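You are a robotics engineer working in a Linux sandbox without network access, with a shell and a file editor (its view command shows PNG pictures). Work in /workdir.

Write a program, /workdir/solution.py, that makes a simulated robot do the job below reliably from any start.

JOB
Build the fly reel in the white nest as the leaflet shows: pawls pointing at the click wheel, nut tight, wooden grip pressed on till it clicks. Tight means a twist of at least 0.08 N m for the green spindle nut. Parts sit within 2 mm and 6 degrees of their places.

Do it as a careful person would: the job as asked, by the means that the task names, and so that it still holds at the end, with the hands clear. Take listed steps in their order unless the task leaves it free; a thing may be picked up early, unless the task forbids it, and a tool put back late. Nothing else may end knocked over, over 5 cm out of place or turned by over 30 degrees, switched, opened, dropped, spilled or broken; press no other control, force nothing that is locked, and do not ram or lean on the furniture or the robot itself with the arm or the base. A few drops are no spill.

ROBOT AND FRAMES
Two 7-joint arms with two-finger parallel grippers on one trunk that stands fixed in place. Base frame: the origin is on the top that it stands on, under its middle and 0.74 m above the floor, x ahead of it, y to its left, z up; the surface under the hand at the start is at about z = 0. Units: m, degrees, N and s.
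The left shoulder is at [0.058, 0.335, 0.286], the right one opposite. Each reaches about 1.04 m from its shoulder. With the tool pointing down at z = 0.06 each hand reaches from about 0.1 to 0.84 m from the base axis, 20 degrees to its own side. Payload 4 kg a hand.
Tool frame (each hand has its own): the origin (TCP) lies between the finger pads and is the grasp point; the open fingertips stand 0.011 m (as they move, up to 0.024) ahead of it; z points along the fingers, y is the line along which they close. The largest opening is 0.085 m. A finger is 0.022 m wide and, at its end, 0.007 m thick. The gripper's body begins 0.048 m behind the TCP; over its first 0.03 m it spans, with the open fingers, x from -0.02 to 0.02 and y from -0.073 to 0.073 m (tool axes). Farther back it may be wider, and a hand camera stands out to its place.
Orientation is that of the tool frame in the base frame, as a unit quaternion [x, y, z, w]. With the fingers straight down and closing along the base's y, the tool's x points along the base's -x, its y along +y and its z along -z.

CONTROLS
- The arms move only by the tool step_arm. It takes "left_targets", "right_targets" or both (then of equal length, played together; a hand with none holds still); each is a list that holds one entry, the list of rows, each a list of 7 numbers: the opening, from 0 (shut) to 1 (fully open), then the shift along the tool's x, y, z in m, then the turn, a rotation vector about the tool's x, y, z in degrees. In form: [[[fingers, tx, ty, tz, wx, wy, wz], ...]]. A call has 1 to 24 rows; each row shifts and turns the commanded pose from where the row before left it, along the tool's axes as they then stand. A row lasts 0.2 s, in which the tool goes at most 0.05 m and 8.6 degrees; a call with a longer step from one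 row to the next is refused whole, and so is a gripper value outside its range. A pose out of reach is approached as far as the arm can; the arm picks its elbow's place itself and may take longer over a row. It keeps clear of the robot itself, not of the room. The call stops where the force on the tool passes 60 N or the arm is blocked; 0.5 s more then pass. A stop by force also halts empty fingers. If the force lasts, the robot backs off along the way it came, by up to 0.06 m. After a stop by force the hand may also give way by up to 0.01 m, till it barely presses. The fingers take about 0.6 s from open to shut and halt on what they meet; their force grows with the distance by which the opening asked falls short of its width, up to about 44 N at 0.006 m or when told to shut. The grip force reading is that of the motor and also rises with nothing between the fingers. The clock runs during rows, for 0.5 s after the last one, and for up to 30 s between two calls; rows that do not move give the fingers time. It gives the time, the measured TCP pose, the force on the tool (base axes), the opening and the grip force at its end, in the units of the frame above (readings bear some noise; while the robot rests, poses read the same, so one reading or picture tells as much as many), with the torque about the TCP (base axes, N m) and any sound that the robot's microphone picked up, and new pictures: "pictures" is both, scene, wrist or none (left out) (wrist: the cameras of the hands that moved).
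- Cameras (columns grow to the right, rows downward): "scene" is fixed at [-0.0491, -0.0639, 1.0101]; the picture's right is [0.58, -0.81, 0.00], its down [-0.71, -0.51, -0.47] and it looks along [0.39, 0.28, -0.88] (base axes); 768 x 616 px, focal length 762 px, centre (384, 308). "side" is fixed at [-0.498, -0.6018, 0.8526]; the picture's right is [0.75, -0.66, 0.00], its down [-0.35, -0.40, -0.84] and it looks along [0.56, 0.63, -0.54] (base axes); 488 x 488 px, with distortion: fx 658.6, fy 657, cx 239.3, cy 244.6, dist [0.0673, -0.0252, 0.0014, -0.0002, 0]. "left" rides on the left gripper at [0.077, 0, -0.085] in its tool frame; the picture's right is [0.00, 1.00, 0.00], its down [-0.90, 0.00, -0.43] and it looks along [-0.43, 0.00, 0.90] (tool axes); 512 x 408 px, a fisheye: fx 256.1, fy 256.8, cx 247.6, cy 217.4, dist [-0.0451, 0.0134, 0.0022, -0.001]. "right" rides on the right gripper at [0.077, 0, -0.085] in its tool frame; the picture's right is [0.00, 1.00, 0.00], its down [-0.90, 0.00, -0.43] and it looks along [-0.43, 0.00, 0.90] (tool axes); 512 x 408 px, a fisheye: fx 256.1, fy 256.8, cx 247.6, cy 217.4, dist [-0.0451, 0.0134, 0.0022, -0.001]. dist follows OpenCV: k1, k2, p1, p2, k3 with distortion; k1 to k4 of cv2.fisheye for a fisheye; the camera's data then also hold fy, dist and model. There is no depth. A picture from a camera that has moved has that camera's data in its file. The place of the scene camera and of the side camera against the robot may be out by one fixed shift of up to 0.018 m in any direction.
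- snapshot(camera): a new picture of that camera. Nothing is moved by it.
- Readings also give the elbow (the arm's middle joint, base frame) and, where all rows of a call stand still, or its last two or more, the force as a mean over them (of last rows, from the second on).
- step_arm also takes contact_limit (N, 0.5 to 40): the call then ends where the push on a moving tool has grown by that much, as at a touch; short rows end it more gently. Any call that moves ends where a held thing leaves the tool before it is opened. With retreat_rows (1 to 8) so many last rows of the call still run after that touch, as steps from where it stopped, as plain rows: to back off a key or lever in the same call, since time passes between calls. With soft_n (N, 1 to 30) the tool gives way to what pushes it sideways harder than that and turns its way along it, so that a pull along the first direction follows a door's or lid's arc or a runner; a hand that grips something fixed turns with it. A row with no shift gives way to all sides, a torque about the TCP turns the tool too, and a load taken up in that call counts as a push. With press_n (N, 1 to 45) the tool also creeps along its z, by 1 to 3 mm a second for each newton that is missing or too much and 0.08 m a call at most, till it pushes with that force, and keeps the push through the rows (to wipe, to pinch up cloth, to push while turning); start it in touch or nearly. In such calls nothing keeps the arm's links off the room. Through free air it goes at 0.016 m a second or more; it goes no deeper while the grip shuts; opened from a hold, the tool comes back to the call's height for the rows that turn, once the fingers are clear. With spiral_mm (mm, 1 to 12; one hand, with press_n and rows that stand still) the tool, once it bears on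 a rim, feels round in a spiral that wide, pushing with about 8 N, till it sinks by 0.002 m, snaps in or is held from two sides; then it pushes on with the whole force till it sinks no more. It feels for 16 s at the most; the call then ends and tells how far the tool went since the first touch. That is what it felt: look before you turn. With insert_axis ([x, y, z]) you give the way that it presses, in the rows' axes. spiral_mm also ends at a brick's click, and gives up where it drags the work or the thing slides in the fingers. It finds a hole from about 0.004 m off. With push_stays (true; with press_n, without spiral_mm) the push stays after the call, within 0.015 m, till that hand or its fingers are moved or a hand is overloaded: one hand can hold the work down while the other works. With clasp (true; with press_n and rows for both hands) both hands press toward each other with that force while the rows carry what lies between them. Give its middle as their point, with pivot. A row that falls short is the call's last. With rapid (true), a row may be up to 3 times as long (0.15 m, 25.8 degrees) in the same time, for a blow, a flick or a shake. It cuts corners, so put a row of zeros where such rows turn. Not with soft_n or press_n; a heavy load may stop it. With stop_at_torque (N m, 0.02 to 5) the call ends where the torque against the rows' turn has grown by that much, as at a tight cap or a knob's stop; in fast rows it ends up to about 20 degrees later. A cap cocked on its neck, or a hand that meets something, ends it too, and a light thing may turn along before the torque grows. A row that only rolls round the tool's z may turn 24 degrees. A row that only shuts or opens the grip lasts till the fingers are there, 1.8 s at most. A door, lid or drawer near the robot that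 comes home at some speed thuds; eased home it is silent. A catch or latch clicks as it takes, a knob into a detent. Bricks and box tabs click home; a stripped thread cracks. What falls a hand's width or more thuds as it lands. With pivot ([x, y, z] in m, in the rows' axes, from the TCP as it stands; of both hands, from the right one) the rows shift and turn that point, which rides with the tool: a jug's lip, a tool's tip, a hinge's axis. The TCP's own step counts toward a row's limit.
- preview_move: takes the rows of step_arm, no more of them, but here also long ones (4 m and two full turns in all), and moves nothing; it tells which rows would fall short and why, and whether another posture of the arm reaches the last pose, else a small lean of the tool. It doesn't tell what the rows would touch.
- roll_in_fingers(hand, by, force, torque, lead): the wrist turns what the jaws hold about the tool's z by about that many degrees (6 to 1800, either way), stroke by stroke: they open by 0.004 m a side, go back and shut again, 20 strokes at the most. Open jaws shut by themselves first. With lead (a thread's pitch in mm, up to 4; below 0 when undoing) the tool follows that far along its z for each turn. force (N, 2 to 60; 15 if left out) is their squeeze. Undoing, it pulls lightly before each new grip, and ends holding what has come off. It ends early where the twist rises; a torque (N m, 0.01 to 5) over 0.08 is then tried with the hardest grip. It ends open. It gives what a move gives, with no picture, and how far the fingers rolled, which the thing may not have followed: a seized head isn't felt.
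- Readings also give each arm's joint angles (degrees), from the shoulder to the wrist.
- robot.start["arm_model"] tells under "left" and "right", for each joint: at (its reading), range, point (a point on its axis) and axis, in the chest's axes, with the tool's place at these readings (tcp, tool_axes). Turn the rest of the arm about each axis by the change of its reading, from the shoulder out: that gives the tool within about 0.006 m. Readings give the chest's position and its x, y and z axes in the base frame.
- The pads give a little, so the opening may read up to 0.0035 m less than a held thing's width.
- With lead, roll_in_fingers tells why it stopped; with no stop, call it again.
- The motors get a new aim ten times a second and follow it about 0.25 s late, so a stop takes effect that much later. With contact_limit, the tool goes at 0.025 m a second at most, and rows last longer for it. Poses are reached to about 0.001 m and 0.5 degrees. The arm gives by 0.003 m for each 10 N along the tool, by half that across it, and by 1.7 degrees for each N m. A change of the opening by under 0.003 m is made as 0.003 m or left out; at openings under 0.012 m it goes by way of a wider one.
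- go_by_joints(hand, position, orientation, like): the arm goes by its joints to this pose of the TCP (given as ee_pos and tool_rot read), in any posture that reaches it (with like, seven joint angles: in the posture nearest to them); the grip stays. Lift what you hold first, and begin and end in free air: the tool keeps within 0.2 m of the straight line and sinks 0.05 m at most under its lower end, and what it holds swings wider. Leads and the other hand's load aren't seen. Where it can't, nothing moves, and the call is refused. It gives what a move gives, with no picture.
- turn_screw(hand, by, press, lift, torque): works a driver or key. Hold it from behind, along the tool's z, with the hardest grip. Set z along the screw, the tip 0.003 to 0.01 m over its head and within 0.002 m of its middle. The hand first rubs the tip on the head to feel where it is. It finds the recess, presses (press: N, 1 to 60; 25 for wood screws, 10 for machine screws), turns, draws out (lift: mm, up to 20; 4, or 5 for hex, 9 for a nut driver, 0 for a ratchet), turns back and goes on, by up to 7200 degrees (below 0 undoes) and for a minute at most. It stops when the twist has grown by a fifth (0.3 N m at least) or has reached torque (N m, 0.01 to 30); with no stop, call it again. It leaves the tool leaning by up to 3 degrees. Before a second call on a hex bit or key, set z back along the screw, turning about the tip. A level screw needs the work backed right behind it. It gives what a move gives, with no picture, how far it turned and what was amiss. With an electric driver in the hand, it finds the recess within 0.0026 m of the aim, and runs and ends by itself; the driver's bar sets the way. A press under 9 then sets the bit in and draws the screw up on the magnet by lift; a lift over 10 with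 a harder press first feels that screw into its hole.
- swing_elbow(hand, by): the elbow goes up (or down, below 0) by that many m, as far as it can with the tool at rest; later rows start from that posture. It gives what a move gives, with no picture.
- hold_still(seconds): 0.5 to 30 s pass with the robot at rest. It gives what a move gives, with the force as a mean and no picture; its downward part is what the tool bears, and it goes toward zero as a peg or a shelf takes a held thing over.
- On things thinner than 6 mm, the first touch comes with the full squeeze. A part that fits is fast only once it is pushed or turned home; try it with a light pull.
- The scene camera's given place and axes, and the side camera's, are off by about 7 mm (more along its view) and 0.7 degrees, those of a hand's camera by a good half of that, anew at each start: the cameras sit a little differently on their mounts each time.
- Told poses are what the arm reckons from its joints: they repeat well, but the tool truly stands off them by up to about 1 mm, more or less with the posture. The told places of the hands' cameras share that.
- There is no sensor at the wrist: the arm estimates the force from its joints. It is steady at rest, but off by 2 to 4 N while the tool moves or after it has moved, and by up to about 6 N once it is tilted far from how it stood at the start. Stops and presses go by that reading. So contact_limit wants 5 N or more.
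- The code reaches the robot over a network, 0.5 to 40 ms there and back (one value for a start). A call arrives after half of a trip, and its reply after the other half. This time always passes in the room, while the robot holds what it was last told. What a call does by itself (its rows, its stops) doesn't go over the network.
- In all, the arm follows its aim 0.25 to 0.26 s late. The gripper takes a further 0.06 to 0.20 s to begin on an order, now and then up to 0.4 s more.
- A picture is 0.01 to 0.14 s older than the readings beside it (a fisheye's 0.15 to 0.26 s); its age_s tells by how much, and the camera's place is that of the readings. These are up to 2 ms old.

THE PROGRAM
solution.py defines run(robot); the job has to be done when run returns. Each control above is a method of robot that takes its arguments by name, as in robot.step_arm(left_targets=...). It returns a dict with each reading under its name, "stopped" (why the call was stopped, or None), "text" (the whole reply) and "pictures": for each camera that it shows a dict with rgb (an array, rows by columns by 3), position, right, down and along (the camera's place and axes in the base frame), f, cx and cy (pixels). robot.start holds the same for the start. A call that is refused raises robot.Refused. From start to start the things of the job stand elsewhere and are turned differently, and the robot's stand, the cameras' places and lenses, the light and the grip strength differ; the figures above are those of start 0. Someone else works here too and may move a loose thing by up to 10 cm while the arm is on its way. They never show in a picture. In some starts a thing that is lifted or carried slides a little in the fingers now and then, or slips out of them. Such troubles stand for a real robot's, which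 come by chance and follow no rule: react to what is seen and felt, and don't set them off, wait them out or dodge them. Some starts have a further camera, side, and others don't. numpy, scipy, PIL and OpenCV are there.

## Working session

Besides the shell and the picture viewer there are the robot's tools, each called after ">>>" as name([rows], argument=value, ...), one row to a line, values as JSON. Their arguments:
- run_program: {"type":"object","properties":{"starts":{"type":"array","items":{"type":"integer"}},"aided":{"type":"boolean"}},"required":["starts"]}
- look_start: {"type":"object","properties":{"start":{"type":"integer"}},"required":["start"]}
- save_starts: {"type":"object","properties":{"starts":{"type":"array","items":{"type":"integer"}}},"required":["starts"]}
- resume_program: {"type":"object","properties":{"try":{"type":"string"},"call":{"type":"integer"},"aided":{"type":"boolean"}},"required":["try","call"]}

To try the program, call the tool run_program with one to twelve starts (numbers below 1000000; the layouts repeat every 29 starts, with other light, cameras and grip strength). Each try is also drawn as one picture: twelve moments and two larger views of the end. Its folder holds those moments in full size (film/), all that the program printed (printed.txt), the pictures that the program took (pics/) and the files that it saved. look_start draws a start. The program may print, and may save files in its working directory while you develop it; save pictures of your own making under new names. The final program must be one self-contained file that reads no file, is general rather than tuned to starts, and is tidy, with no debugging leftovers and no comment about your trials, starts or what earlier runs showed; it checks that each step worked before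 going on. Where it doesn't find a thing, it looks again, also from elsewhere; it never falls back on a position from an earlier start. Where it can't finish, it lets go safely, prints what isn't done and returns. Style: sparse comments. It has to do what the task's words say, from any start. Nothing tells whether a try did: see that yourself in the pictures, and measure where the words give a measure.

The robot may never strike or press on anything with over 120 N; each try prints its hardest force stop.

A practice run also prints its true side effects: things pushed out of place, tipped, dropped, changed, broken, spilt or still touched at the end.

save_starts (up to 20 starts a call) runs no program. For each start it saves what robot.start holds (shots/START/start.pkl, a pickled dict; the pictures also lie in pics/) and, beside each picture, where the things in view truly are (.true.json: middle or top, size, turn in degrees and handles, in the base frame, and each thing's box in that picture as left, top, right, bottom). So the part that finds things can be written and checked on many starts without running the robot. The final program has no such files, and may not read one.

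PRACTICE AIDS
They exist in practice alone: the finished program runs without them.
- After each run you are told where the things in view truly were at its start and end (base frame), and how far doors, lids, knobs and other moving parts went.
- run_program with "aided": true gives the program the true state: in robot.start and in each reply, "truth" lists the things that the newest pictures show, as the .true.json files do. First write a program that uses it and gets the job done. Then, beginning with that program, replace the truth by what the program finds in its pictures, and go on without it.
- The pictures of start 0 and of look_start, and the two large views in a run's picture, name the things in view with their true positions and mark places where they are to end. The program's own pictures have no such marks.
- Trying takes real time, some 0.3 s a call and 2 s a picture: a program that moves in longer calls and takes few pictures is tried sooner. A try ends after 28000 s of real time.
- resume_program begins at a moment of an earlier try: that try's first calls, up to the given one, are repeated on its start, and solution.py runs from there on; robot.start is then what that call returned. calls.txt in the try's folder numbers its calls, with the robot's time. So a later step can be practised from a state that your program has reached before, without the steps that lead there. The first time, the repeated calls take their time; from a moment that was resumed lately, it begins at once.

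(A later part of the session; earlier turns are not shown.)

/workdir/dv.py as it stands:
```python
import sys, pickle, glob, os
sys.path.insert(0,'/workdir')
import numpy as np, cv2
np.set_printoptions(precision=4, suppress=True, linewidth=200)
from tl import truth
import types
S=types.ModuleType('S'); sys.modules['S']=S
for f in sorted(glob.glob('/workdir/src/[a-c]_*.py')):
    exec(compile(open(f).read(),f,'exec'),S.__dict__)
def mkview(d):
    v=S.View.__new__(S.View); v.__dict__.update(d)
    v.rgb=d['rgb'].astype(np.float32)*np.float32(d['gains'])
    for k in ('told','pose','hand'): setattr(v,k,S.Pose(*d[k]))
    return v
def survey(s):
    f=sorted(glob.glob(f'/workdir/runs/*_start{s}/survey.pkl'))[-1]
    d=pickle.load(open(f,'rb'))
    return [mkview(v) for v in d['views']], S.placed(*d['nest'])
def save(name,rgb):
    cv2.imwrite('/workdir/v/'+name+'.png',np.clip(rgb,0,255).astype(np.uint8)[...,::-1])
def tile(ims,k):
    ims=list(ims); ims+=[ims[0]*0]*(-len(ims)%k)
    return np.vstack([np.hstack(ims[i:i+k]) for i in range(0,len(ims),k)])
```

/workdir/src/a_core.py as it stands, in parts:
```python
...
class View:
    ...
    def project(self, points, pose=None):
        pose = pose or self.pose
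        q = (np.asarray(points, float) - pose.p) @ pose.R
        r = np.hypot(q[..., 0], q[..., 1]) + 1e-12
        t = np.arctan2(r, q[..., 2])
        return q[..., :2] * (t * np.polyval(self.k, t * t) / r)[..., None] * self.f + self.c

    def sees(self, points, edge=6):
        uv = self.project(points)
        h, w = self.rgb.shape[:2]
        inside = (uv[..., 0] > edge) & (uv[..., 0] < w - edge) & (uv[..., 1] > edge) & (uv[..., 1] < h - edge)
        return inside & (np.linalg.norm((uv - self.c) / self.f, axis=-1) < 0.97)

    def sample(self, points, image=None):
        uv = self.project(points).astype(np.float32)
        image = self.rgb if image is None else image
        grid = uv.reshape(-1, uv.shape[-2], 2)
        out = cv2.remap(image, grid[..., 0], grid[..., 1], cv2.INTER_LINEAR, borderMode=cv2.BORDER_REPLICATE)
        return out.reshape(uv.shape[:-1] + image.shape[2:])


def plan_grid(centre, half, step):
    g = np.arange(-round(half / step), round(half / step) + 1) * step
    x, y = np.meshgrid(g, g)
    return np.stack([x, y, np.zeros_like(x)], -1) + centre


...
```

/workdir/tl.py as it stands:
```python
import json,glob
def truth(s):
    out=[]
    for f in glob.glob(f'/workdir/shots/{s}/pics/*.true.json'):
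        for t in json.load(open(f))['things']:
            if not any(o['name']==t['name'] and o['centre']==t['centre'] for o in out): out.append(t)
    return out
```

View /workdir/v/a.png

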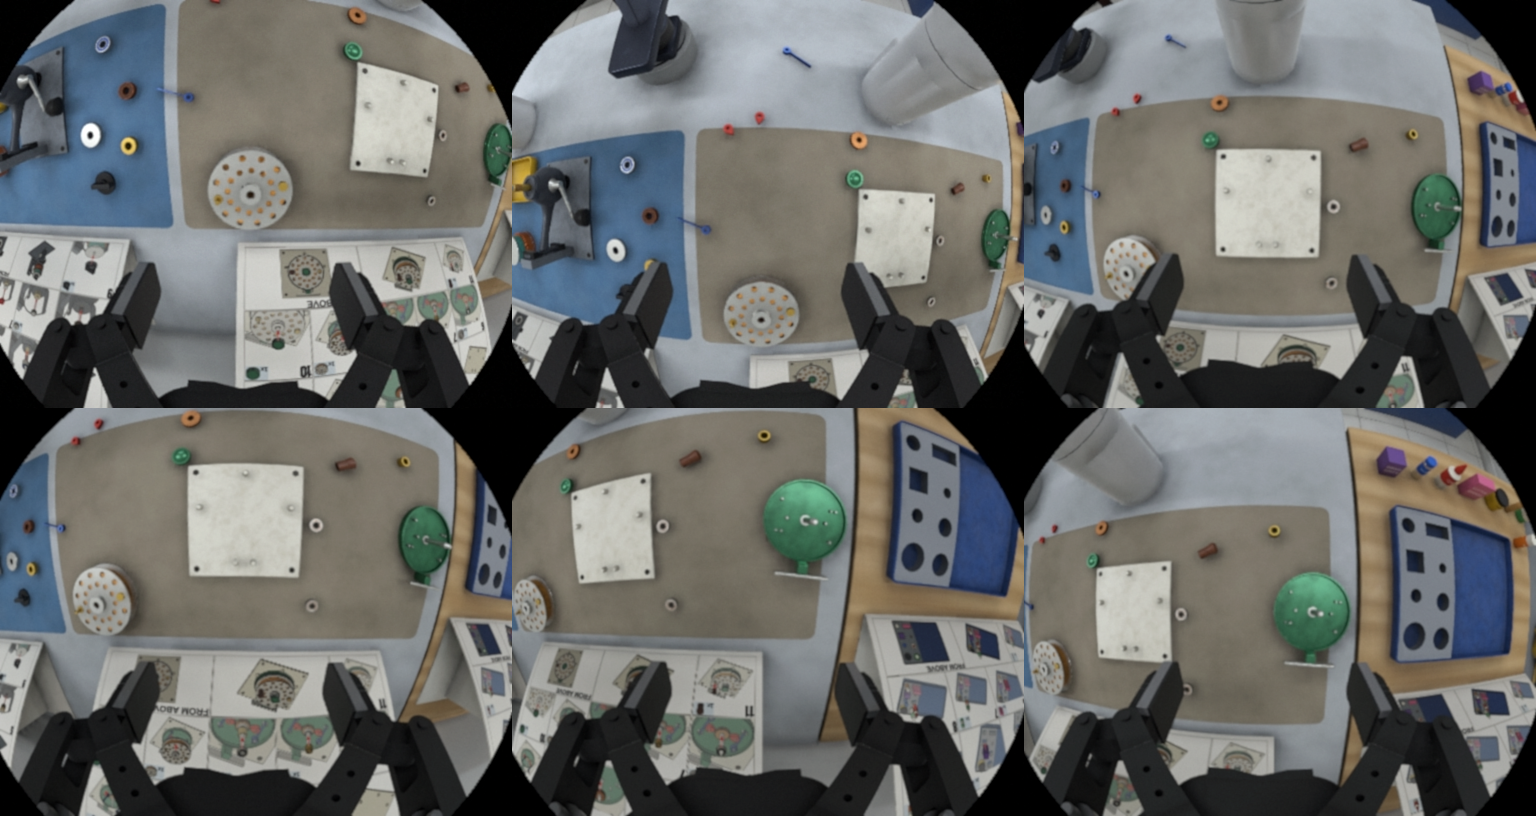

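>>> run_program(starts=[29,30,31,32,34,35,36,37,38,39,40,41])

```text
start 29: the program ran to its end; ended at 107 s after 45 calls; force stops 0; side effects: none; picture: runs/008_start29/film.png
truly, at the start (base frame, m): fly reel frame middle [0.329, 0.415, 0.031], turned -99.0 degrees; bronze click wheel middle [0.344, 0.135, 0.004], turned 94.0 degrees; red pawl middle [0.257, 0.149, 0.004], turned -44.0 degrees; pawl spring middle [0.421, 0.249, 0.004], turned 34.0 degrees; small spool bearing middle [0.218, 0.479, 0.004], turned 149.0 degrees; red pawl middle [0.152, -0.003, 0.004], turned 71.0 degrees; pawl spring middle [0.051, 0.146, 0.004], turned -67.0 degrees; small spool bearing middle [0.162, 0.37, 0.004], turned -4.0 degrees; brass bearing spacer middle [0.399, 0.149, 0.007], turned -148.0 degrees; fly reel spool middle [0.403, 0.02, 0.02], turned 77.0 degrees; green spindle nut middle [0.186, 0.21, 0.007], turned -108.0 degrees; wooden grip middle [0.119, 0.198, 0.007], turned 143.0 degrees; knurled rotor nut middle [0.372, -0.081, 0.007], turned -84.0 degrees; fly reel leaflet middle [0.568, 0.287, 0.133], turned -84.0 degrees; rusty bearing middle [0.303, -0.088, 0.006], turned -84.0 degrees; winged drag nut middle [0.427, -0.125, 0.01], turned -84.0 degrees
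truly, at the end (base frame, m): fly reel frame middle [0.329, 0.415, 0.031], turned -99.0 degrees; bronze click wheel middle [0.344, 0.135, 0.004], turned 94.0 degrees; red pawl middle [0.257, 0.149, 0.004], turned -44.0 degrees; pawl spring middle [0.421, 0.249, 0.004], turned 34.0 degrees; small spool bearing middle [0.218, 0.479, 0.004], turned 149.0 degrees; red pawl middle [0.152, -0.003, 0.004], turned 71.0 degrees; pawl spring middle [0.051, 0.146, 0.004], turned -67.0 degrees; small spool bearing middle [0.162, 0.37, 0.004], turned -4.0 degrees; brass bearing spacer middle [0.399, 0.149, 0.007], turned -148.0 degrees; fly reel spool middle [0.403, 0.02, 0.02], turned 77.0 degrees; green spindle nut middle [0.186, 0.21, 0.007], turned -108.0 degrees; wooden grip middle [0.119, 0.198, 0.007], turned 143.0 degrees; fly reel leaflet middle [0.568, 0.287, 0.133], turned -84.0 degrees; care kit case middle [0.196, 0.766, 0.012], turned -84.0 degrees; purple disc box middle [0.026, 0.612, 0.022], turned -84.0 degrees; bearing tube middle [0.02, 0.667, 0.029], turned -84.0 degrees
[0.3029 0.2552 0.    ] 95.62933614252995
right fix [-1.0524 -5.9138 -2.4813] [-0.1459  0.2406 -0.1719] nest [0.2977 0.2581 0.    ] 6.093676872708329 [2.998981889014658, 0.21535163814286307] 5 [225.6445 214.7559 196.0938] [np.float32(0.046508443), np.float32(0.26514244)]
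overview right [0.3885 0.0667 0.22  ] True
overview right [0.25   0.0487 0.22  ] True
left fix [-1.5648  1.6277 -2.4914] [-0.2136  0.4618 -0.7133] nest [0.2966 0.2587 0.    ] 6.726392145843505 [0.2146776572374165, 2.8235854950207226] 5 [238.1562 233.4688 216.8438] [np.float32(0.26566464), np.float32(0.036731184)]
overview left [0.3   0.247 0.22 ] True
overview left [0.3661 0.2669 0.22  ] True
overview left [0.3427 0.4655 0.22  ] False
overview left [0.3    0.4456 0.22  ] True

start 30: the program ran to its end; ended at 94 s after 43 calls; force stops 0; side effects: none; picture: runs/008_start30/film.png
truly, at the start (base frame, m): fly reel frame middle [0.269, 0.369, 0.031], turned 71.0 degrees; bronze click wheel middle [0.222, 0.174, 0.004], turned -87.0 degrees; red pawl middle [0.32, -0.036, 0.004], turned -95.0 degrees; pawl spring middle [0.206, 0.108, 0.004], turned -128.0 degrees; small spool bearing middle [0.161, 0.282, 0.004], turned -158.0 degrees; red pawl middle [0.289, -0.09, 0.004], turned 51.0 degrees; pawl spring middle [0.093, -0.018, 0.004], turned -69.0 degrees; small spool bearing middle [0.386, 0.307, 0.004], turned 20.0 degrees; brass bearing spacer middle [0.074, 0.068, 0.007], turned -4.0 degrees; fly reel spool middle [0.412, -0.021, 0.02], turned -14.0 degrees; green spindle nut middle [0.166, 0.179, 0.007], turned -112.0 degrees; wooden grip middle [0.261, 0.031, 0.007], turned -175.0 degrees; fly reel leaflet middle [0.613, 0.218, 0.133], turned -92.0 degrees; knurled rotor nut middle [0.358, -0.185, 0.007], turned -94.0 degrees; care kit leaflet middle [0.588, 0.707, 0.133], turned -94.0 degrees; rusty bearing middle [0.288, -0.181, 0.006], turned -94.0 degrees
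truly, at the end (base frame, m): fly reel frame middle [0.269, 0.369, 0.031], turned 71.0 degrees; bronze click wheel middle [0.222, 0.174, 0.004], turned -87.0 degrees; red pawl middle [0.32, -0.036, 0.004], turned -95.0 degrees; pawl spring middle [0.206, 0.108, 0.004], turned -128.0 degrees; small spool bearing middle [0.161, 0.282, 0.004], turned -158.0 degrees; red pawl middle [0.289, -0.09, 0.004], turned 51.0 degrees; pawl spring middle [0.093, -0.018, 0.004], turned -69.0 degrees; small spool bearing middle [0.386, 0.307, 0.004], turned 20.0 degrees; brass bearing spacer middle [0.074, 0.068, 0.007], turned -4.0 degrees; fly reel spool middle [0.412, -0.021, 0.02], turned -14.0 degrees; green spindle nut middle [0.166, 0.179, 0.007], turned -112.0 degrees; wooden grip middle [0.261, 0.031, 0.007], turned -175.0 degrees; purple disc box middle [0.134, 0.556, 0.022], turned -94.0 degrees; care kit case middle [0.327, 0.679, 0.012], turned -94.0 degrees; bearing tube middle [0.138, 0.612, 0.029], turned -94.0 degrees; fly reel leaflet middle [0.613, 0.218, 0.133], turned -92.0 degrees
[0.3407 0.1631 0.    ] -4.004863240121168
right fix [-1.1135 -1.5912  6.3187] [-0.1458  0.2851 -0.4092] nest [0.341  0.1623 0.    ] -3.5938922626548906 [0.2030970022613019, 3.215126159193318] 5 [234.041  220.8125 197.8301] [np.float32(0.26168978), np.float32(0.046220623)]
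overview right [ 0.3984 -0.0417  0.22  ] True
overview right [ 0.25   -0.0311  0.22  ] True
overview right [0.25   0.1685 0.22  ] True
overview right [0.4109 0.1579 0.22  ] True
left fix [-4.2334 -2.4248 -8.9547] [ 0.4647  0.1023 -0.1826] nest [0.3425 0.1607 0.    ] -3.859931738613483 [0.18669152836662875, 2.729998185864673] 5 [246.5391 233.999  209.3828] [np.float32(0.2555327), np.float32(0.034047853)]
overview left [0.4258 0.3555 0.22  ] True
overview left [0.3    0.3669 0.22  ] True

start 31: the program ran to its end; ended at 99 s after 42 calls; force stops 0; side effects: none; picture: runs/008_start31/film.png
truly, at the start (base frame, m): fly reel frame middle [0.31, 0.289, 0.031], turned 3.0 degrees; bronze click wheel middle [0.219, 0.065, 0.004], turned -128.0 degrees; red pawl middle [0.168, -0.001, 0.004], turned -35.0 degrees; pawl spring middle [0.219, 0.196, 0.004], turned -3.0 degrees; small spool bearing middle [0.269, -0.06, 0.004], turned 60.0 degrees; red pawl middle [0.19, -0.083, 0.004], turned -58.0 degrees; pawl spring middle [0.087, 0.042, 0.004], turned -175.0 degrees; small spool bearing middle [0.201, 0.142, 0.004], turned 52.0 degrees; brass bearing spacer middle [0.45, 0.272, 0.007], turned -21.0 degrees; fly reel spool middle [0.424, -0.068, 0.02], turned 67.0 degrees; green spindle nut middle [0.139, 0.084, 0.007], turned -92.0 degrees; wooden grip middle [0.266, 0.038, 0.007], turned -30.0 degrees; fly reel leaflet middle [0.627, 0.055, 0.133], turned -95.0 degrees; knurled rotor nut middle [0.362, -0.266, 0.007], turned -95.0 degrees; rusty bearing middle [0.292, -0.26, 0.006], turned -95.0 degrees; care kit case middle [0.358, 0.598, 0.012], turned -95.0 degrees
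truly, at the end (base frame, m): fly reel frame middle [0.31, 0.289, 0.031], turned 3.0 degrees; bronze click wheel middle [0.219, 0.065, 0.004], turned -128.0 degrees; red pawl middle [0.168, -0.001, 0.004], turned -35.0 degrees; pawl spring middle [0.219, 0.196, 0.004], turned -3.0 degrees; small spool bearing middle [0.269, -0.06, 0.004], turned 60.0 degrees; red pawl middle [0.19, -0.083, 0.004], turned -58.0 degrees; pawl spring middle [0.087, 0.042, 0.004], turned -175.0 degrees; small spool bearing middle [0.201, 0.142, 0.004], turned 52.0 degrees; brass bearing spacer middle [0.45, 0.272, 0.007], turned -21.0 degrees; fly reel spool middle [0.424, -0.068, 0.02], turned 67.0 degrees; green spindle nut middle [0.139, 0.084, 0.007], turned -92.0 degrees; wooden grip middle [0.266, 0.038, 0.007], turned -30.0 degrees; purple disc box middle [0.161, 0.481, 0.022], turned -95.0 degrees; bearing tube middle [0.166, 0.537, 0.029], turned -95.0 degrees; care kit case middle [0.358, 0.598, 0.012], turned -95.0 degrees; surf reel spool middle [0.323, -0.564, 0.025], turned -95.0 degrees
[0.3568 0.0801 0.    ] -5.050228424832766
right fix [ 1.2707 -1.2301 -1.7647] [-0.1196 -0.2631  0.3224] nest [0.3562 0.0808 0.    ] -5.767293602791028 [0.13545159570596466, 3.209238384965394] 5 [226.2578 221.2188 204.2109] [np.float32(0.25918323), np.float32(0.043450486)]
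overview right [ 0.4058 -0.1253  0.22  ] True
overview right [ 0.25   -0.1082  0.22  ] True
overview right [0.2567 0.0908 0.22  ] True
overview right [0.4259 0.0737 0.22  ] True
left fix [-0.3528  1.8184  4.7497] [-0.0649  0.0241  0.0195] nest [0.3563 0.0809 0.    ] -6.025630969630812 [0.09187145188753339, 2.7220548064331247] 3 [230.3945 230.4688 210.1562] [np.float32(0.2313433), np.float32(0.05188594)]
overview left [0.4469 0.2725 0.22  ] True
overview left [0.3    0.2903 0.22  ] True

start 32: the program ran to its end; ended at 94 s after 43 calls; force stops 0; side effects: none; picture: runs/008_start32/film.png
truly, at the start (base frame, m): fly reel frame middle [0.181, 0.563, 0.031], turned 41.0 degrees; bronze click wheel middle [0.144, 0.227, 0.004], turned -19.0 degrees; red pawl middle [0.199, 0.253, 0.004], turned -175.0 degrees; pawl spring middle [0.191, 0.161, 0.004], turned 2.0 degrees; small spool bearing middle [0.193, 0.442, 0.004], turned 96.0 degrees; red pawl middle [0.266, 0.184, 0.004], turned 23.0 degrees; pawl spring middle [0.308, 0.067, 0.004], turned -15.0 degrees; small spool bearing middle [0.382, 0.496, 0.004], turned -10.0 degrees; brass bearing spacer middle [0.424, 0.375, 0.007], turned -150.0 degrees; fly reel spool middle [0.382, 0.2, 0.02], turned 13.0 degrees; green spindle nut middle [0.309, 0.476, 0.007], turned -96.0 degrees; wooden grip middle [0.162, 0.273, 0.007], turned 84.0 degrees; knurled rotor nut middle [0.358, 0.002, 0.007], turned -87.0 degrees; winged drag nut middle [0.411, -0.045, 0.01], turned -87.0 degrees; bearing retainer middle [0.341, -0.059, 0.005], turned -87.0 degrees; rusty bearing middle [0.288, -0.001, 0.006], turned -87.0 degrees
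truly, at the end (base frame, m): fly reel frame middle [0.181, 0.563, 0.031], turned 41.0 degrees; bronze click wheel middle [0.144, 0.227, 0.004], turned -19.0 degrees; red pawl middle [0.199, 0.253, 0.004], turned -175.0 degrees; pawl spring middle [0.191, 0.161, 0.004], turned 2.0 degrees; small spool bearing middle [0.193, 0.442, 0.004], turned 96.0 degrees; red pawl middle [0.266, 0.184, 0.004], turned 23.0 degrees; pawl spring middle [0.308, 0.067, 0.004], turned -15.0 degrees; small spool bearing middle [0.382, 0.496, 0.004], turned -10.0 degrees; brass bearing spacer middle [0.424, 0.375, 0.007], turned -150.0 degrees; fly reel spool middle [0.382, 0.2, 0.02], turned 13.0 degrees; green spindle nut middle [0.309, 0.476, 0.007], turned -96.0 degrees; wooden grip middle [0.162, 0.273, 0.007], turned 84.0 degrees; fly reel leaflet middle [0.575, 0.358, 0.133], turned -87.0 degrees; care kit case middle [0.231, 0.857, 0.012], turned -87.0 degrees; purple disc box middle [0.053, 0.713, 0.022], turned -87.0 degrees; bearing tube middle [0.051, 0.769, 0.029], turned -87.0 degrees
[0.3029 0.3498 0.    ] 92.95794152905943
right fix [ 0.877  -4.0443 11.2295] [ 0.071  -0.0251  0.3406] nest [0.3033 0.3447 0.    ] 2.742983222135791 [3.144276749984875, 0.15669221198257957] 5 [179.0938 174.4766 159.4688] [np.float32(0.03835099), np.float32(0.26679388)]
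overview right [0.3828 0.1483 0.22  ] True
overview right [0.25   0.1402 0.22  ] True
left fix [-3.3826  1.6278  1.6151] [-0.2911  0.0103 -0.2502] nest [0.3034 0.345  0.    ] 2.7806754587725777 [0.12627215771399847, 3.262712978132299] 5 [228.209  211.7119 187.9775] [np.float32(0.29880148), np.float32(0.04504782)]
overview left [0.3    0.3401 0.22  ] True
overview left [0.3733 0.3484 0.22  ] True
overview left [0.3636 0.5482 0.22  ] True
overview left [0.3    0.5399 0.22  ] True

start 34: the program ran to its end; ended at 93 s after 42 calls; force stops 0; side effects: none; picture: runs/008_start34/film.png
truly, at the start (base frame, m): fly reel frame middle [0.237, 0.342, 0.031], turned 34.0 degrees; bronze click wheel middle [0.222, -0.038, 0.004], turned -108.0 degrees; red pawl middle [0.373, -0.02, 0.004], turned 49.0 degrees; pawl spring middle [0.107, 0.094, 0.004], turned 84.0 degrees; small spool bearing middle [0.205, 0.223, 0.004], turned 109.0 degrees; red pawl middle [0.269, -0.113, 0.004], turned -103.0 degrees; pawl spring middle [0.109, 0.2, 0.004], turned 95.0 degrees; small spool bearing middle [0.041, 0.144, 0.004], turned -167.0 degrees; brass bearing spacer middle [0.199, 0.082, 0.007], turned -25.0 degrees; fly reel spool middle [0.362, -0.116, 0.02], turned -108.0 degrees; green spindle nut middle [0.267, 0.222, 0.007], turned -83.0 degrees; wooden grip middle [0.438, 0.104, 0.007], turned 25.0 degrees; care kit leaflet middle [0.48, 0.683, 0.133], turned -86.0 degrees; fly reel leaflet middle [0.579, 0.061, 0.133], turned -86.0 degrees; care kit case middle [0.225, 0.621, 0.012], turned -86.0 degrees; knurled rotor nut middle [0.368, -0.231, 0.007], turned -86.0 degrees
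truly, at the end (base frame, m): fly reel frame middle [0.237, 0.342, 0.031], turned 34.0 degrees; bronze click wheel middle [0.222, -0.038, 0.004], turned -108.0 degrees; red pawl middle [0.373, -0.02, 0.004], turned 49.0 degrees; pawl spring middle [0.107, 0.094, 0.004], turned 84.0 degrees; small spool bearing middle [0.205, 0.223, 0.004], turned 109.0 degrees; red pawl middle [0.269, -0.113, 0.004], turned -103.0 degrees; pawl spring middle [0.109, 0.2, 0.004], turned 95.0 degrees; small spool bearing middle [0.041, 0.144, 0.004], turned -167.0 degrees; brass bearing spacer middle [0.199, 0.082, 0.007], turned -25.0 degrees; fly reel spool middle [0.362, -0.116, 0.02], turned -108.0 degrees; green spindle nut middle [0.267, 0.222, 0.007], turned -83.0 degrees; wooden grip middle [0.438, 0.104, 0.007], turned 25.0 degrees; care kit case middle [0.225, 0.621, 0.012], turned -86.0 degrees; purple disc box middle [0.049, 0.474, 0.022], turned -86.0 degrees; scrap tray middle [0.253, -0.543, 0.011], turned -86.0 degrees; surf reel spool middle [0.378, -0.531, 0.025], turned -86.0 degrees
[0.3094 0.1138 0.    ] 3.313056147721994
right fix [-1.5909 -2.7073 -6.5091] [-0.146   0.0591 -0.4615] nest [0.3069 0.1113 0.    ] 3.8550014958757406 [0.19524201049102316, 2.8999953343910647] 5 [247.     235.4707 215.8867] [np.float32(0.25112194), np.float32(0.033527564)]
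overview right [ 0.3902 -0.0836  0.22  ] True
overview right [ 0.25  -0.095  0.22 ] True
overview right [0.25   0.1046 0.22  ] True
overview right [0.3767 0.116  0.22  ] True
left fix [-0.412   0.177   6.7937] [-0.2611 -0.0289  0.0857] nest [0.3069 0.1103 0.    ] 3.378477113434059 [0.14598680335329278, 3.121319152335468] 5 [249.4062 253.8359 244.2305] [np.float32(0.21843548), np.float32(0.031032085)]
overview left [0.365 0.314 0.22 ] True
overview left [0.3   0.304 0.22 ] True

start 35: the program ran to its end; ended at 111 s after 45 calls; force stops 0; side effects: none; picture: runs/008_start35/film.png
truly, at the start (base frame, m): fly reel frame middle [0.434, 0.241, 0.031], turned 169.0 degrees; bronze click wheel middle [0.238, 0.081, 0.004], turned -158.0 degrees; red pawl middle [0.176, -0.047, 0.004], turned 148.0 degrees; pawl spring middle [0.106, 0.184, 0.004], turned 42.0 degrees; small spool bearing middle [0.268, 0.235, 0.004], turned -120.0 degrees; red pawl middle [0.107, -0.155, 0.004], turned -14.0 degrees; pawl spring middle [0.324, -0.028, 0.004], turned 76.0 degrees; small spool bearing middle [0.155, 0.128, 0.004], turned 10.0 degrees; brass bearing spacer middle [0.458, -0.037, 0.007], turned 96.0 degrees; fly reel spool middle [0.344, -0.123, 0.02], turned -34.0 degrees; green spindle nut middle [0.126, 0.078, 0.007], turned -169.0 degrees; wooden grip middle [0.242, 0.158, 0.007], turned 13.0 degrees; fly reel leaflet middle [0.614, 0.054, 0.133], turned -94.0 degrees; knurled rotor nut middle [0.357, -0.274, 0.007], turned -94.0 degrees; rusty bearing middle [0.287, -0.269, 0.006], turned -94.0 degrees; care kit case middle [0.333, 0.59, 0.012], turned -94.0 degrees
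truly, at the end (base frame, m): fly reel frame middle [0.434, 0.241, 0.031], turned 169.0 degrees; bronze click wheel middle [0.238, 0.081, 0.004], turned -158.0 degrees; red pawl middle [0.176, -0.047, 0.004], turned 148.0 degrees; pawl spring middle [0.106, 0.184, 0.004], turned 42.0 degrees; small spool bearing middle [0.268, 0.235, 0.004], turned -120.0 degrees; red pawl middle [0.107, -0.155, 0.004], turned -14.0 degrees; pawl spring middle [0.324, -0.028, 0.004], turned 76.0 degrees; small spool bearing middle [0.155, 0.128, 0.004], turned 10.0 degrees; brass bearing spacer middle [0.458, -0.037, 0.007], turned 96.0 degrees; fly reel spool middle [0.344, -0.123, 0.02], turned -34.0 degrees; green spindle nut middle [0.126, 0.078, 0.007], turned -169.0 degrees; wooden grip middle [0.242, 0.158, 0.007], turned 13.0 degrees; purple disc box middle [0.139, 0.469, 0.022], turned -94.0 degrees; care kit case middle [0.333, 0.59, 0.012], turned -94.0 degrees; bearing tube middle [0.143, 0.525, 0.029], turned -94.0 degrees; surf reel spool middle [0.325, -0.572, 0.025], turned -94.0 degrees
[0.3452 0.0752 0.    ] -94.08561677997487
right fix [ 1.5135 -1.1232  7.6528] [ 0.3518 -0.5073  0.1423] nest [0.3428 0.0728 0.    ] -4.12169917312562 [3.129282057992821, 0.18072040379062976] 5 [219.4609 220.0156 204.2949] [np.float32(0.25468102), np.float32(0.040492594)]
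overview right [ 0.3983 -0.1317  0.22  ] True
overview right [ 0.25   -0.1195  0.22  ] True
overview right [0.25 0.08 0.22] True
overview right [0.4126 0.0677 0.22  ] True
left fix [-2.6203 -0.9675  0.4376] [-0.0726  0.0206 -0.1921] nest [0.3427 0.0738 0.    ] -3.856065705500754 [0.1895282994037018, 3.0777934022853626] 5 [213.9111 212.0107 191.    ] [np.float32(0.23672429), np.float32(0.044804953)]
overview left [0.426  0.2687 0.22  ] True
overview left [0.3    0.2801 0.22  ] True

start 36: the program ran to its end; ended at 96 s after 42 calls; force stops 0; side effects: none; picture: runs/008_start36/film.png
truly, at the start (base frame, m): fly reel frame middle [0.32, 0.416, 0.031], turned -124.0 degrees; bronze click wheel middle [0.227, 0.087, 0.004], turned -159.0 degrees; red pawl middle [0.113, -0.016, 0.004], turned 95.0 degrees; pawl spring middle [0.449, 0.144, 0.004], turned 163.0 degrees; small spool bearing middle [0.231, 0.218, 0.004], turned 13.0 degrees; red pawl middle [0.108, -0.064, 0.004], turned -150.0 degrees; pawl spring middle [0.216, 0.01, 0.004], turned -59.0 degrees; small spool bearing middle [0.137, 0.298, 0.004], turned 24.0 degrees; brass bearing spacer middle [0.181, 0.248, 0.007], turned 70.0 degrees; fly reel spool middle [0.401, -0.042, 0.02], turned 15.0 degrees; green spindle nut middle [0.449, 0.207, 0.007], turned -84.0 degrees; wooden grip middle [0.276, 0.085, 0.007], turned 175.0 degrees; knurled rotor nut middle [0.372, -0.151, 0.007], turned -90.0 degrees; rusty bearing middle [0.302, -0.151, 0.006], turned -90.0 degrees; fly reel leaflet middle [0.606, 0.194, 0.133], turned -90.0 degrees; winged drag nut middle [0.422, -0.201, 0.01], turned -90.0 degrees
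truly, at the end (base frame, m): fly reel frame middle [0.32, 0.416, 0.031], turned -124.0 degrees; bronze click wheel middle [0.227, 0.087, 0.004], turned -159.0 degrees; red pawl middle [0.113, -0.016, 0.004], turned 95.0 degrees; pawl spring middle [0.449, 0.144, 0.004], turned 163.0 degrees; small spool bearing middle [0.231, 0.218, 0.004], turned 13.0 degrees; red pawl middle [0.108, -0.064, 0.004], turned -150.0 degrees; pawl spring middle [0.216, 0.01, 0.004], turned -59.0 degrees; small spool bearing middle [0.137, 0.298, 0.004], turned 24.0 degrees; brass bearing spacer middle [0.181, 0.248, 0.007], turned 70.0 degrees; fly reel spool middle [0.401, -0.042, 0.02], turned 15.0 degrees; green spindle nut middle [0.449, 0.207, 0.007], turned -84.0 degrees; wooden grip middle [0.276, 0.085, 0.007], turned 175.0 degrees; fly reel leaflet middle [0.606, 0.194, 0.133], turned -90.0 degrees; surf reel leaflet middle [0.606, -0.386, 0.133], turned -90.0 degrees; knurled rotor nut middle [0.372, -0.151, 0.007], turned -90.0 degrees; rusty bearing middle [0.302, -0.151, 0.006], turned -90.0 degrees
[0.3406 0.1903 0.    ] 179.8885895459476
right fix [ 0.099  -3.8457 -6.5402] [ 0.08    0.5011 -0.3317] nest [0.3342 0.1943 0.    ] 0.32222647379470004 [0.15382969131064395, 2.894968314009617] 5 [195.9199 207.4453 197.2637] [np.float32(0.04465251), np.float32(0.27951735)]
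overview right [ 0.4054 -0.0053  0.22  ] True
overview right [ 0.25   -0.0062  0.22  ] True
overview right [0.25   0.1938 0.22  ] True
overview right [0.4042 0.1947 0.22  ] True
left fix [-5.1446 -1.2049 -1.5841] [-0.112   0.3497 -0.376 ] nest [0.334 0.194 0.   ] 0.26111388570490135 [0.1253971608457789, 3.1370564046177662] 5 [221.0625 224.335  201.7109] [np.float32(0.26299796), np.float32(0.034694005)]
overview left [0.4031 0.3943 0.22  ] False
overview left [0.3    0.3935 0.22  ] False

start 37: the program ran to its end; ended at 110 s after 45 calls; force stops 0; side effects: none; picture: runs/008_start37/film.png
truly, at the start (base frame, m): fly reel frame middle [0.375, 0.25, 0.031], turned 70.0 degrees; bronze click wheel middle [0.106, -0.024, 0.004], turned 23.0 degrees; red pawl middle [0.296, -0.082, 0.004], turned 155.0 degrees; pawl spring middle [0.28, -0.216, 0.004], turned -112.0 degrees; small spool bearing middle [0.166, 0.337, 0.004], turned -89.0 degrees; red pawl middle [0.259, -0.084, 0.004], turned 41.0 degrees; pawl spring middle [0.177, -0.022, 0.004], turned -109.0 degrees; small spool bearing middle [0.395, 0.147, 0.004], turned -79.0 degrees; brass bearing spacer middle [0.471, 0.107, 0.007], turned 20.0 degrees; fly reel spool middle [0.392, -0.11, 0.02], turned -93.0 degrees; green spindle nut middle [0.123, 0.174, 0.007], turned 124.0 degrees; wooden grip middle [0.229, 0.196, 0.007], turned -56.0 degrees; fly reel leaflet middle [0.608, 0.045, 0.133], turned -95.0 degrees; winged drag nut middle [0.389, -0.331, 0.01], turned -95.0 degrees; knurled rotor nut middle [0.344, -0.277, 0.007], turned -95.0 degrees; bearing retainer middle [0.318, -0.335, 0.005], turned -95.0 degrees
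truly, at the end (base frame, m): fly reel frame middle [0.375, 0.25, 0.031], turned 70.0 degrees; bronze click wheel middle [0.106, -0.024, 0.004], turned 23.0 degrees; red pawl middle [0.296, -0.082, 0.004], turned 155.0 degrees; pawl spring middle [0.28, -0.216, 0.004], turned -112.0 degrees; small spool bearing middle [0.166, 0.337, 0.004], turned -89.0 degrees; red pawl middle [0.259, -0.084, 0.004], turned 41.0 degrees; pawl spring middle [0.177, -0.022, 0.004], turned -109.0 degrees; small spool bearing middle [0.395, 0.147, 0.004], turned -79.0 degrees; brass bearing spacer middle [0.471, 0.107, 0.007], turned 20.0 degrees; fly reel spool middle [0.392, -0.11, 0.02], turned -93.0 degrees; green spindle nut middle [0.123, 0.174, 0.007], turned 124.0 degrees; wooden grip middle [0.229, 0.196, 0.007], turned -56.0 degrees; purple disc box middle [0.142, 0.47, 0.022], turned -95.0 degrees; care kit case middle [0.338, 0.588, 0.012], turned -95.0 degrees; surf reel spool middle [0.306, -0.574, 0.025], turned -95.0 degrees; bearing tube middle [0.147, 0.526, 0.029], turned -95.0 degrees
[0.3335 0.0644 0.    ] 84.41492319754244
right fix [0.6702 4.2898 3.9633] [ 0.0317  0.3838 -0.2058] nest [0.3384 0.07   0.    ] -5.089929831527342 [3.0697303374963383, 0.435445534478049] 5 [204.7188 199.5    177.8984] [np.float32(0.05170268), np.float32(0.25743115)]
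overview right [ 0.3904 -0.1354  0.22  ] True
overview right [ 0.25   -0.1204  0.22  ] True
overview right [0.25   0.0789 0.22  ] True
overview right [0.4081 0.0638 0.22  ] True
left fix [-3.1007 -0.4467 -5.6886] [-0.11    0.4392 -0.1802] nest [0.338  0.0704 0.    ] -5.1716880543578725 [0.4901064963845783, 2.93869619336441] 5 [218.8867 206.625  180.625 ] [np.float32(0.23588574), np.float32(0.043534447)]
overview left [0.4258 0.2633 0.22  ] True
overview left [0.3    0.2786 0.22  ] True

start 38: the program ran to its end; ended at 98 s after 42 calls; force stops 0; side effects: none; picture: runs/008_start38/film.png
truly, at the start (base frame, m): fly reel frame middle [0.398, 0.245, 0.031], turned 166.0 degrees; bronze click wheel middle [0.104, 0.061, 0.004], turned -5.0 degrees; red pawl middle [0.242, -0.201, 0.004], turned -121.0 degrees; pawl spring middle [0.264, -0.136, 0.004], turned -88.0 degrees; small spool bearing middle [0.31, 0.323, 0.004], turned 164.0 degrees; red pawl middle [0.137, -0.071, 0.004], turned -20.0 degrees; pawl spring middle [0.456, 0.11, 0.004], turned -146.0 degrees; small spool bearing middle [0.148, 0.182, 0.004], turned 28.0 degrees; brass bearing spacer middle [0.11, 0.262, 0.007], turned -125.0 degrees; fly reel spool middle [0.379, -0.1, 0.02], turned -123.0 degrees; green spindle nut middle [0.202, 0.028, 0.007], turned 73.0 degrees; wooden grip middle [0.235, 0.141, 0.007], turned 71.0 degrees; care kit leaflet middle [0.603, 0.594, 0.133], turned -96.0 degrees; fly reel leaflet middle [0.604, 0.031, 0.133], turned -96.0 degrees; knurled rotor nut middle [0.335, -0.287, 0.007], turned -96.0 degrees; winged drag nut middle [0.38, -0.342, 0.01], turned -96.0 degrees
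truly, at the end (base frame, m): fly reel frame middle [0.398, 0.245, 0.031], turned 166.0 degrees; bronze click wheel middle [0.104, 0.061, 0.004], turned -5.0 degrees; red pawl middle [0.242, -0.201, 0.004], turned -121.0 degrees; pawl spring middle [0.264, -0.136, 0.004], turned -88.0 degrees; small spool bearing middle [0.31, 0.323, 0.004], turned 164.0 degrees; red pawl middle [0.137, -0.071, 0.004], turned -20.0 degrees; pawl spring middle [0.456, 0.11, 0.004], turned -146.0 degrees; small spool bearing middle [0.148, 0.182, 0.004], turned 28.0 degrees; brass bearing spacer middle [0.11, 0.262, 0.007], turned -125.0 degrees; fly reel spool middle [0.379, -0.1, 0.02], turned -123.0 degrees; green spindle nut middle [0.202, 0.028, 0.007], turned 73.0 degrees; wooden grip middle [0.235, 0.141, 0.007], turned 71.0 degrees; purple disc box middle [0.143, 0.462, 0.022], turned -96.0 degrees; care kit case middle [0.341, 0.577, 0.012], turned -96.0 degrees; surf reel spool middle [0.294, -0.585, 0.025], turned -96.0 degrees; bearing tube middle [0.149, 0.518, 0.029], turned -96.0 degrees
[0.3329 0.0544 0.    ] 173.89867709453995
right fix [ 2.1664 -0.4852  4.1613] [0.1366 0.1616 0.0772] nest [0.3331 0.059  0.    ] -6.1604190438490605 [0.26287414235963524, 3.1401312307067712] 5 [224.4961 213.9375 183.25  ] [np.float32(0.039823197), np.float32(0.23206596)]
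overview right [ 0.3812 -0.1474  0.22  ] True
overview right [ 0.25   -0.1291  0.22  ] True
overview right [0.25   0.0697 0.22  ] True
overview right [0.4027 0.0515 0.22  ] True
left fix [ 0.9755 -3.2077  3.4044] [ 0.0092  0.7499 -0.0082] nest [0.3334 0.0596 0.    ] -5.605739241338255 [0.16579435363780703, 3.136482016371582] 5 [215.4688 210.5391 182.5312] [np.float32(0.24675068), np.float32(0.03457924)]
overview left [0.4226 0.2518 0.22  ] True
overview left [0.3    0.2684 0.22  ] True

start 39: the program ran to its end; ended at 103 s after 44 calls; force stops 0; side effects: none; picture: runs/008_start39/film.png
truly, at the start (base frame, m): fly reel frame middle [0.381, 0.29, 0.031], turned -81.0 degrees; bronze click wheel middle [0.228, -0.023, 0.004], turned -124.0 degrees; red pawl middle [0.207, 0.039, 0.004], turned -53.0 degrees; pawl spring middle [0.193, 0.204, 0.004], turned 60.0 degrees; small spool bearing middle [0.224, 0.38, 0.004], turned -7.0 degrees; red pawl middle [0.23, -0.164, 0.004], turned -162.0 degrees; pawl spring middle [0.285, 0.176, 0.004], turned 52.0 degrees; small spool bearing middle [0.441, 0.087, 0.004], turned -91.0 degrees; brass bearing spacer middle [0.419, 0.168, 0.007], turned 163.0 degrees; fly reel spool middle [0.333, -0.167, 0.02], turned -59.0 degrees; green spindle nut middle [0.112, 0.094, 0.007], turned -145.0 degrees; wooden grip middle [0.299, -0.018, 0.007], turned 148.0 degrees; care kit leaflet middle [0.585, 0.628, 0.133], turned -94.0 degrees; fly reel leaflet middle [0.578, -0.004, 0.133], turned -93.0 degrees; care kit case middle [0.323, 0.6, 0.012], turned -94.0 degrees; knurled rotor nut middle [0.353, -0.264, 0.007], turned -94.0 degrees
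truly, at the end (base frame, m): fly reel frame middle [0.381, 0.29, 0.031], turned -81.0 degrees; bronze click wheel middle [0.228, -0.023, 0.004], turned -124.0 degrees; red pawl middle [0.207, 0.039, 0.004], turned -53.0 degrees; pawl spring middle [0.193, 0.204, 0.004], turned 60.0 degrees; small spool bearing middle [0.224, 0.38, 0.004], turned -7.0 degrees; red pawl middle [0.23, -0.164, 0.004], turned -162.0 degrees; pawl spring middle [0.285, 0.176, 0.004], turned 52.0 degrees; small spool bearing middle [0.441, 0.087, 0.004], turned -91.0 degrees; brass bearing spacer middle [0.419, 0.168, 0.007], turned 163.0 degrees; fly reel spool middle [0.333, -0.167, 0.02], turned -59.0 degrees; green spindle nut middle [0.112, 0.094, 0.007], turned -145.0 degrees; wooden grip middle [0.299, -0.018, 0.007], turned 148.0 degrees; purple disc box middle [0.13, 0.477, 0.022], turned -94.0 degrees; care kit case middle [0.323, 0.6, 0.012], turned -94.0 degrees; bearing tube middle [0.134, 0.533, 0.029], turned -94.0 degrees; surf reel spool middle [0.324, -0.562, 0.025], turned -94.0 degrees
[0.337  0.0864 0.    ] 176.64603705248345
right fix [-4.7462  2.7445 -0.3578] [0.2352 0.052  0.3019] nest [0.3377 0.0826 0.    ] -3.5824325601396367 [0.18984745422245036, 3.121657807296117] 5 [233.4395 226.3125 212.9824] [np.float32(0.033540715), np.float32(0.2394412)]
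overview right [ 0.395  -0.1214  0.22  ] True
overview right [ 0.25   -0.1108  0.22  ] True
overview right [0.25   0.0888 0.22  ] True
overview right [0.4075 0.0782 0.22  ] True
left fix [ 0.2992 -1.4317  8.2761] [-0.1649  0.1643 -0.3017] nest [0.3372 0.0829 0.    ] -3.424260448121686 [0.16193954743832814, 3.1934110380535117] 5 [208.917  202.7812 192.123 ] [np.float32(0.22595763), np.float32(0.035667636)]
overview left [0.419  0.2783 0.22  ] True
overview left [0.3    0.2885 0.22  ] True

start 40: the program ran to its end; ended at 96 s after 43 calls; force stops 0; side effects: none; picture: runs/008_start40/film.png
truly, at the start (base frame, m): fly reel frame middle [0.354, 0.347, 0.031], turned 35.0 degrees; bronze click wheel middle [0.1, 0.095, 0.004], turned 119.0 degrees; red pawl middle [0.326, 0.046, 0.004], turned -157.0 degrees; pawl spring middle [0.437, 0.02, 0.004], turned 28.0 degrees; small spool bearing middle [0.171, 0.394, 0.004], turned 50.0 degrees; red pawl middle [0.246, -0.021, 0.004], turned 144.0 degrees; pawl spring middle [0.209, 0.191, 0.004], turned 178.0 degrees; small spool bearing middle [0.374, 0.024, 0.004], turned -150.0 degrees; brass bearing spacer middle [0.133, 0.278, 0.007], turned -126.0 degrees; fly reel spool middle [0.425, -0.075, 0.02], turned 98.0 degrees; green spindle nut middle [0.165, 0.216, 0.007], turned -170.0 degrees; wooden grip middle [0.172, 0.053, 0.007], turned -37.0 degrees; care kit leaflet middle [0.573, 0.698, 0.133], turned -91.0 degrees; knurled rotor nut middle [0.38, -0.203, 0.007], turned -91.0 degrees; winged drag nut middle [0.429, -0.254, 0.01], turned -91.0 degrees; fly reel leaflet middle [0.618, 0.224, 0.133], turned -90.0 degrees
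truly, at the end (base frame, m): fly reel frame middle [0.354, 0.347, 0.031], turned 35.0 degrees; bronze click wheel middle [0.1, 0.095, 0.004], turned 119.0 degrees; red pawl middle [0.326, 0.046, 0.004], turned -157.0 degrees; pawl spring middle [0.437, 0.02, 0.004], turned 28.0 degrees; small spool bearing middle [0.171, 0.394, 0.004], turned 50.0 degrees; red pawl middle [0.246, -0.021, 0.004], turned 144.0 degrees; pawl spring middle [0.209, 0.191, 0.004], turned 178.0 degrees; small spool bearing middle [0.374, 0.024, 0.004], turned -150.0 degrees; brass bearing spacer middle [0.133, 0.278, 0.007], turned -126.0 degrees; fly reel spool middle [0.425, -0.075, 0.02], turned 98.0 degrees; green spindle nut middle [0.165, 0.216, 0.007], turned -170.0 degrees; wooden grip middle [0.172, 0.053, 0.007], turned -37.0 degrees; purple disc box middle [0.126, 0.527, 0.022], turned -91.0 degrees; care kit case middle [0.314, 0.658, 0.012], turned -91.0 degrees; bearing tube middle [0.127, 0.583, 0.029], turned -91.0 degrees; fly reel leaflet middle [0.618, 0.224, 0.133], turned -90.0 degrees
[0.3515 0.1404 0.    ] 178.60557224804052
right fix [ -2.0138   1.6444 -13.9269] [-0.2429  0.5714 -0.3843] nest [0.3498 0.1429 0.    ] -0.821570586929738 [0.1585616548555322, 2.897311091292039] 5 [208.7344 198.6738 176.75  ] [np.float32(0.046973), np.float32(0.26520848)]
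overview right [ 0.4169 -0.0581  0.22  ] True
overview right [ 0.25   -0.0557  0.22  ] True
overview right [0.25   0.1443 0.22  ] True
overview right [0.4197 0.1418 0.22  ] True
left fix [-4.4094  0.697   1.4453] [-0.1564  0.1989 -0.0592] nest [0.3499 0.1429 0.    ] -0.8376958994397796 [0.13303137464430392, 3.0595835705985106] 5 [213.8145 202.7031 179.9688] [np.float32(0.27002892), np.float32(0.049321245)]
overview left [0.4229 0.3418 0.22  ] True
overview left [0.3    0.3443 0.22  ] True

start 41: the program ran to its end; ended at 95 s after 42 calls; force stops 0; side effects: none; picture: runs/008_start41/film.png
truly, at the start (base frame, m): fly reel frame middle [0.342, 0.3, 0.031], turned -106.0 degrees; bronze click wheel middle [0.094, 0.013, 0.004], turned 15.0 degrees; red pawl middle [0.248, -0.139, 0.004], turned 141.0 degrees; pawl spring middle [0.156, 0.035, 0.004], turned 139.0 degrees; small spool bearing middle [0.24, 0.347, 0.004], turned 164.0 degrees; red pawl middle [0.083, -0.13, 0.004], turned -137.0 degrees; pawl spring middle [0.273, -0.016, 0.004], turned -180.0 degrees; small spool bearing middle [0.135, 0.12, 0.004], turned -109.0 degrees; brass bearing spacer middle [0.463, 0.137, 0.007], turned -150.0 degrees; fly reel spool middle [0.411, -0.087, 0.02], turned -172.0 degrees; green spindle nut middle [0.181, 0.09, 0.007], turned 26.0 degrees; wooden grip middle [0.237, 0.005, 0.007], turned 46.0 degrees; fly reel leaflet middle [0.585, 0.112, 0.133], turned -91.0 degrees; care kit leaflet middle [0.545, 0.676, 0.133], turned -91.0 degrees; knurled rotor nut middle [0.359, -0.227, 0.007], turned -91.0 degrees; winged drag nut middle [0.408, -0.277, 0.01], turned -91.0 degrees
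truly, at the end (base frame, m): fly reel frame middle [0.342, 0.3, 0.031], turned -106.0 degrees; bronze click wheel middle [0.094, 0.013, 0.004], turned 15.0 degrees; red pawl middle [0.248, -0.139, 0.004], turned 141.0 degrees; pawl spring middle [0.156, 0.035, 0.004], turned 139.0 degrees; small spool bearing middle [0.24, 0.347, 0.004], turned 164.0 degrees; red pawl middle [0.083, -0.13, 0.004], turned -137.0 degrees; pawl spring middle [0.273, -0.016, 0.004], turned -180.0 degrees; small spool bearing middle [0.135, 0.12, 0.004], turned -109.0 degrees; brass bearing spacer middle [0.463, 0.137, 0.007], turned -150.0 degrees; fly reel spool middle [0.411, -0.087, 0.02], turned -172.0 degrees; green spindle nut middle [0.181, 0.09, 0.007], turned 26.0 degrees; wooden grip middle [0.237, 0.005, 0.007], turned 46.0 degrees; purple disc box middle [0.099, 0.502, 0.022], turned -91.0 degrees; care kit case middle [0.286, 0.635, 0.012], turned -91.0 degrees; bearing tube middle [0.1, 0.558, 0.029], turned -91.0 degrees; fly reel leaflet middle [0.585, 0.112, 0.133], turned -91.0 degrees
[0.328  0.1126 0.    ] -0.5471463368419194
right fix [ 1.2258 -1.7383  8.8099] [0.3057 0.6477 0.5461] nest [0.3253 0.119  0.    ] -1.0163371609838237 [0.19060819330194317, 3.3119719043199893] 5 [229.125  213.0283 185.4102] [np.float32(0.2739788), np.float32(0.042236246)]
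overview right [ 0.3918 -0.0822  0.22  ] True
overview right [ 0.25   -0.0792  0.22  ] True
overview right [0.25   0.1208 0.22  ] True
overview right [0.3953 0.1178 0.22  ] True
left fix [2.2985 1.1929 5.6725] [0.2408 0.4833 0.3516] nest [0.3253 0.1192 0.    ] -0.9197818330216024 [0.1425778511953922, 3.029860359648108] 5 [185.8848 177.9688 156.5381] [np.float32(0.2584861), np.float32(0.049672533)]
overview left [0.3985 0.3181 0.22  ] True
overview left [0.3    0.3208 0.22  ] True
```

```bash
cd /workdir && cat > t.py <<'EOF'
from dv import *
names=['bronze click wheel','red pawl','pawl spring','small spool bearing','brass bearing spacer','green spindle nut','wooden grip']
rows=[]
for s in [29,30,31,32,4,34,35,36,37,38,39,40,41,25]:
    views,nest=survey(s); T=truth(s%29)
    row=[]
    for n in names:
        for t in T:
            if t['name']==n:
                c=np.array(t['centre'],float)
                g=S.plan_grid(c,0.026,0.0005)
                def cost(v):
                    uv=v.project(c); return np.linalg.norm(v.pose.p-c)+(uv[1]>255)*1+(not v.sees(c,15))*2
                v=min(views,key=cost)
                row.append(v.sample(g)[::-1])
    rows.append(np.hstack(row))
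save('a',np.vstack(rows))
EOF
python3 t.py
```

```text
(no output)
```

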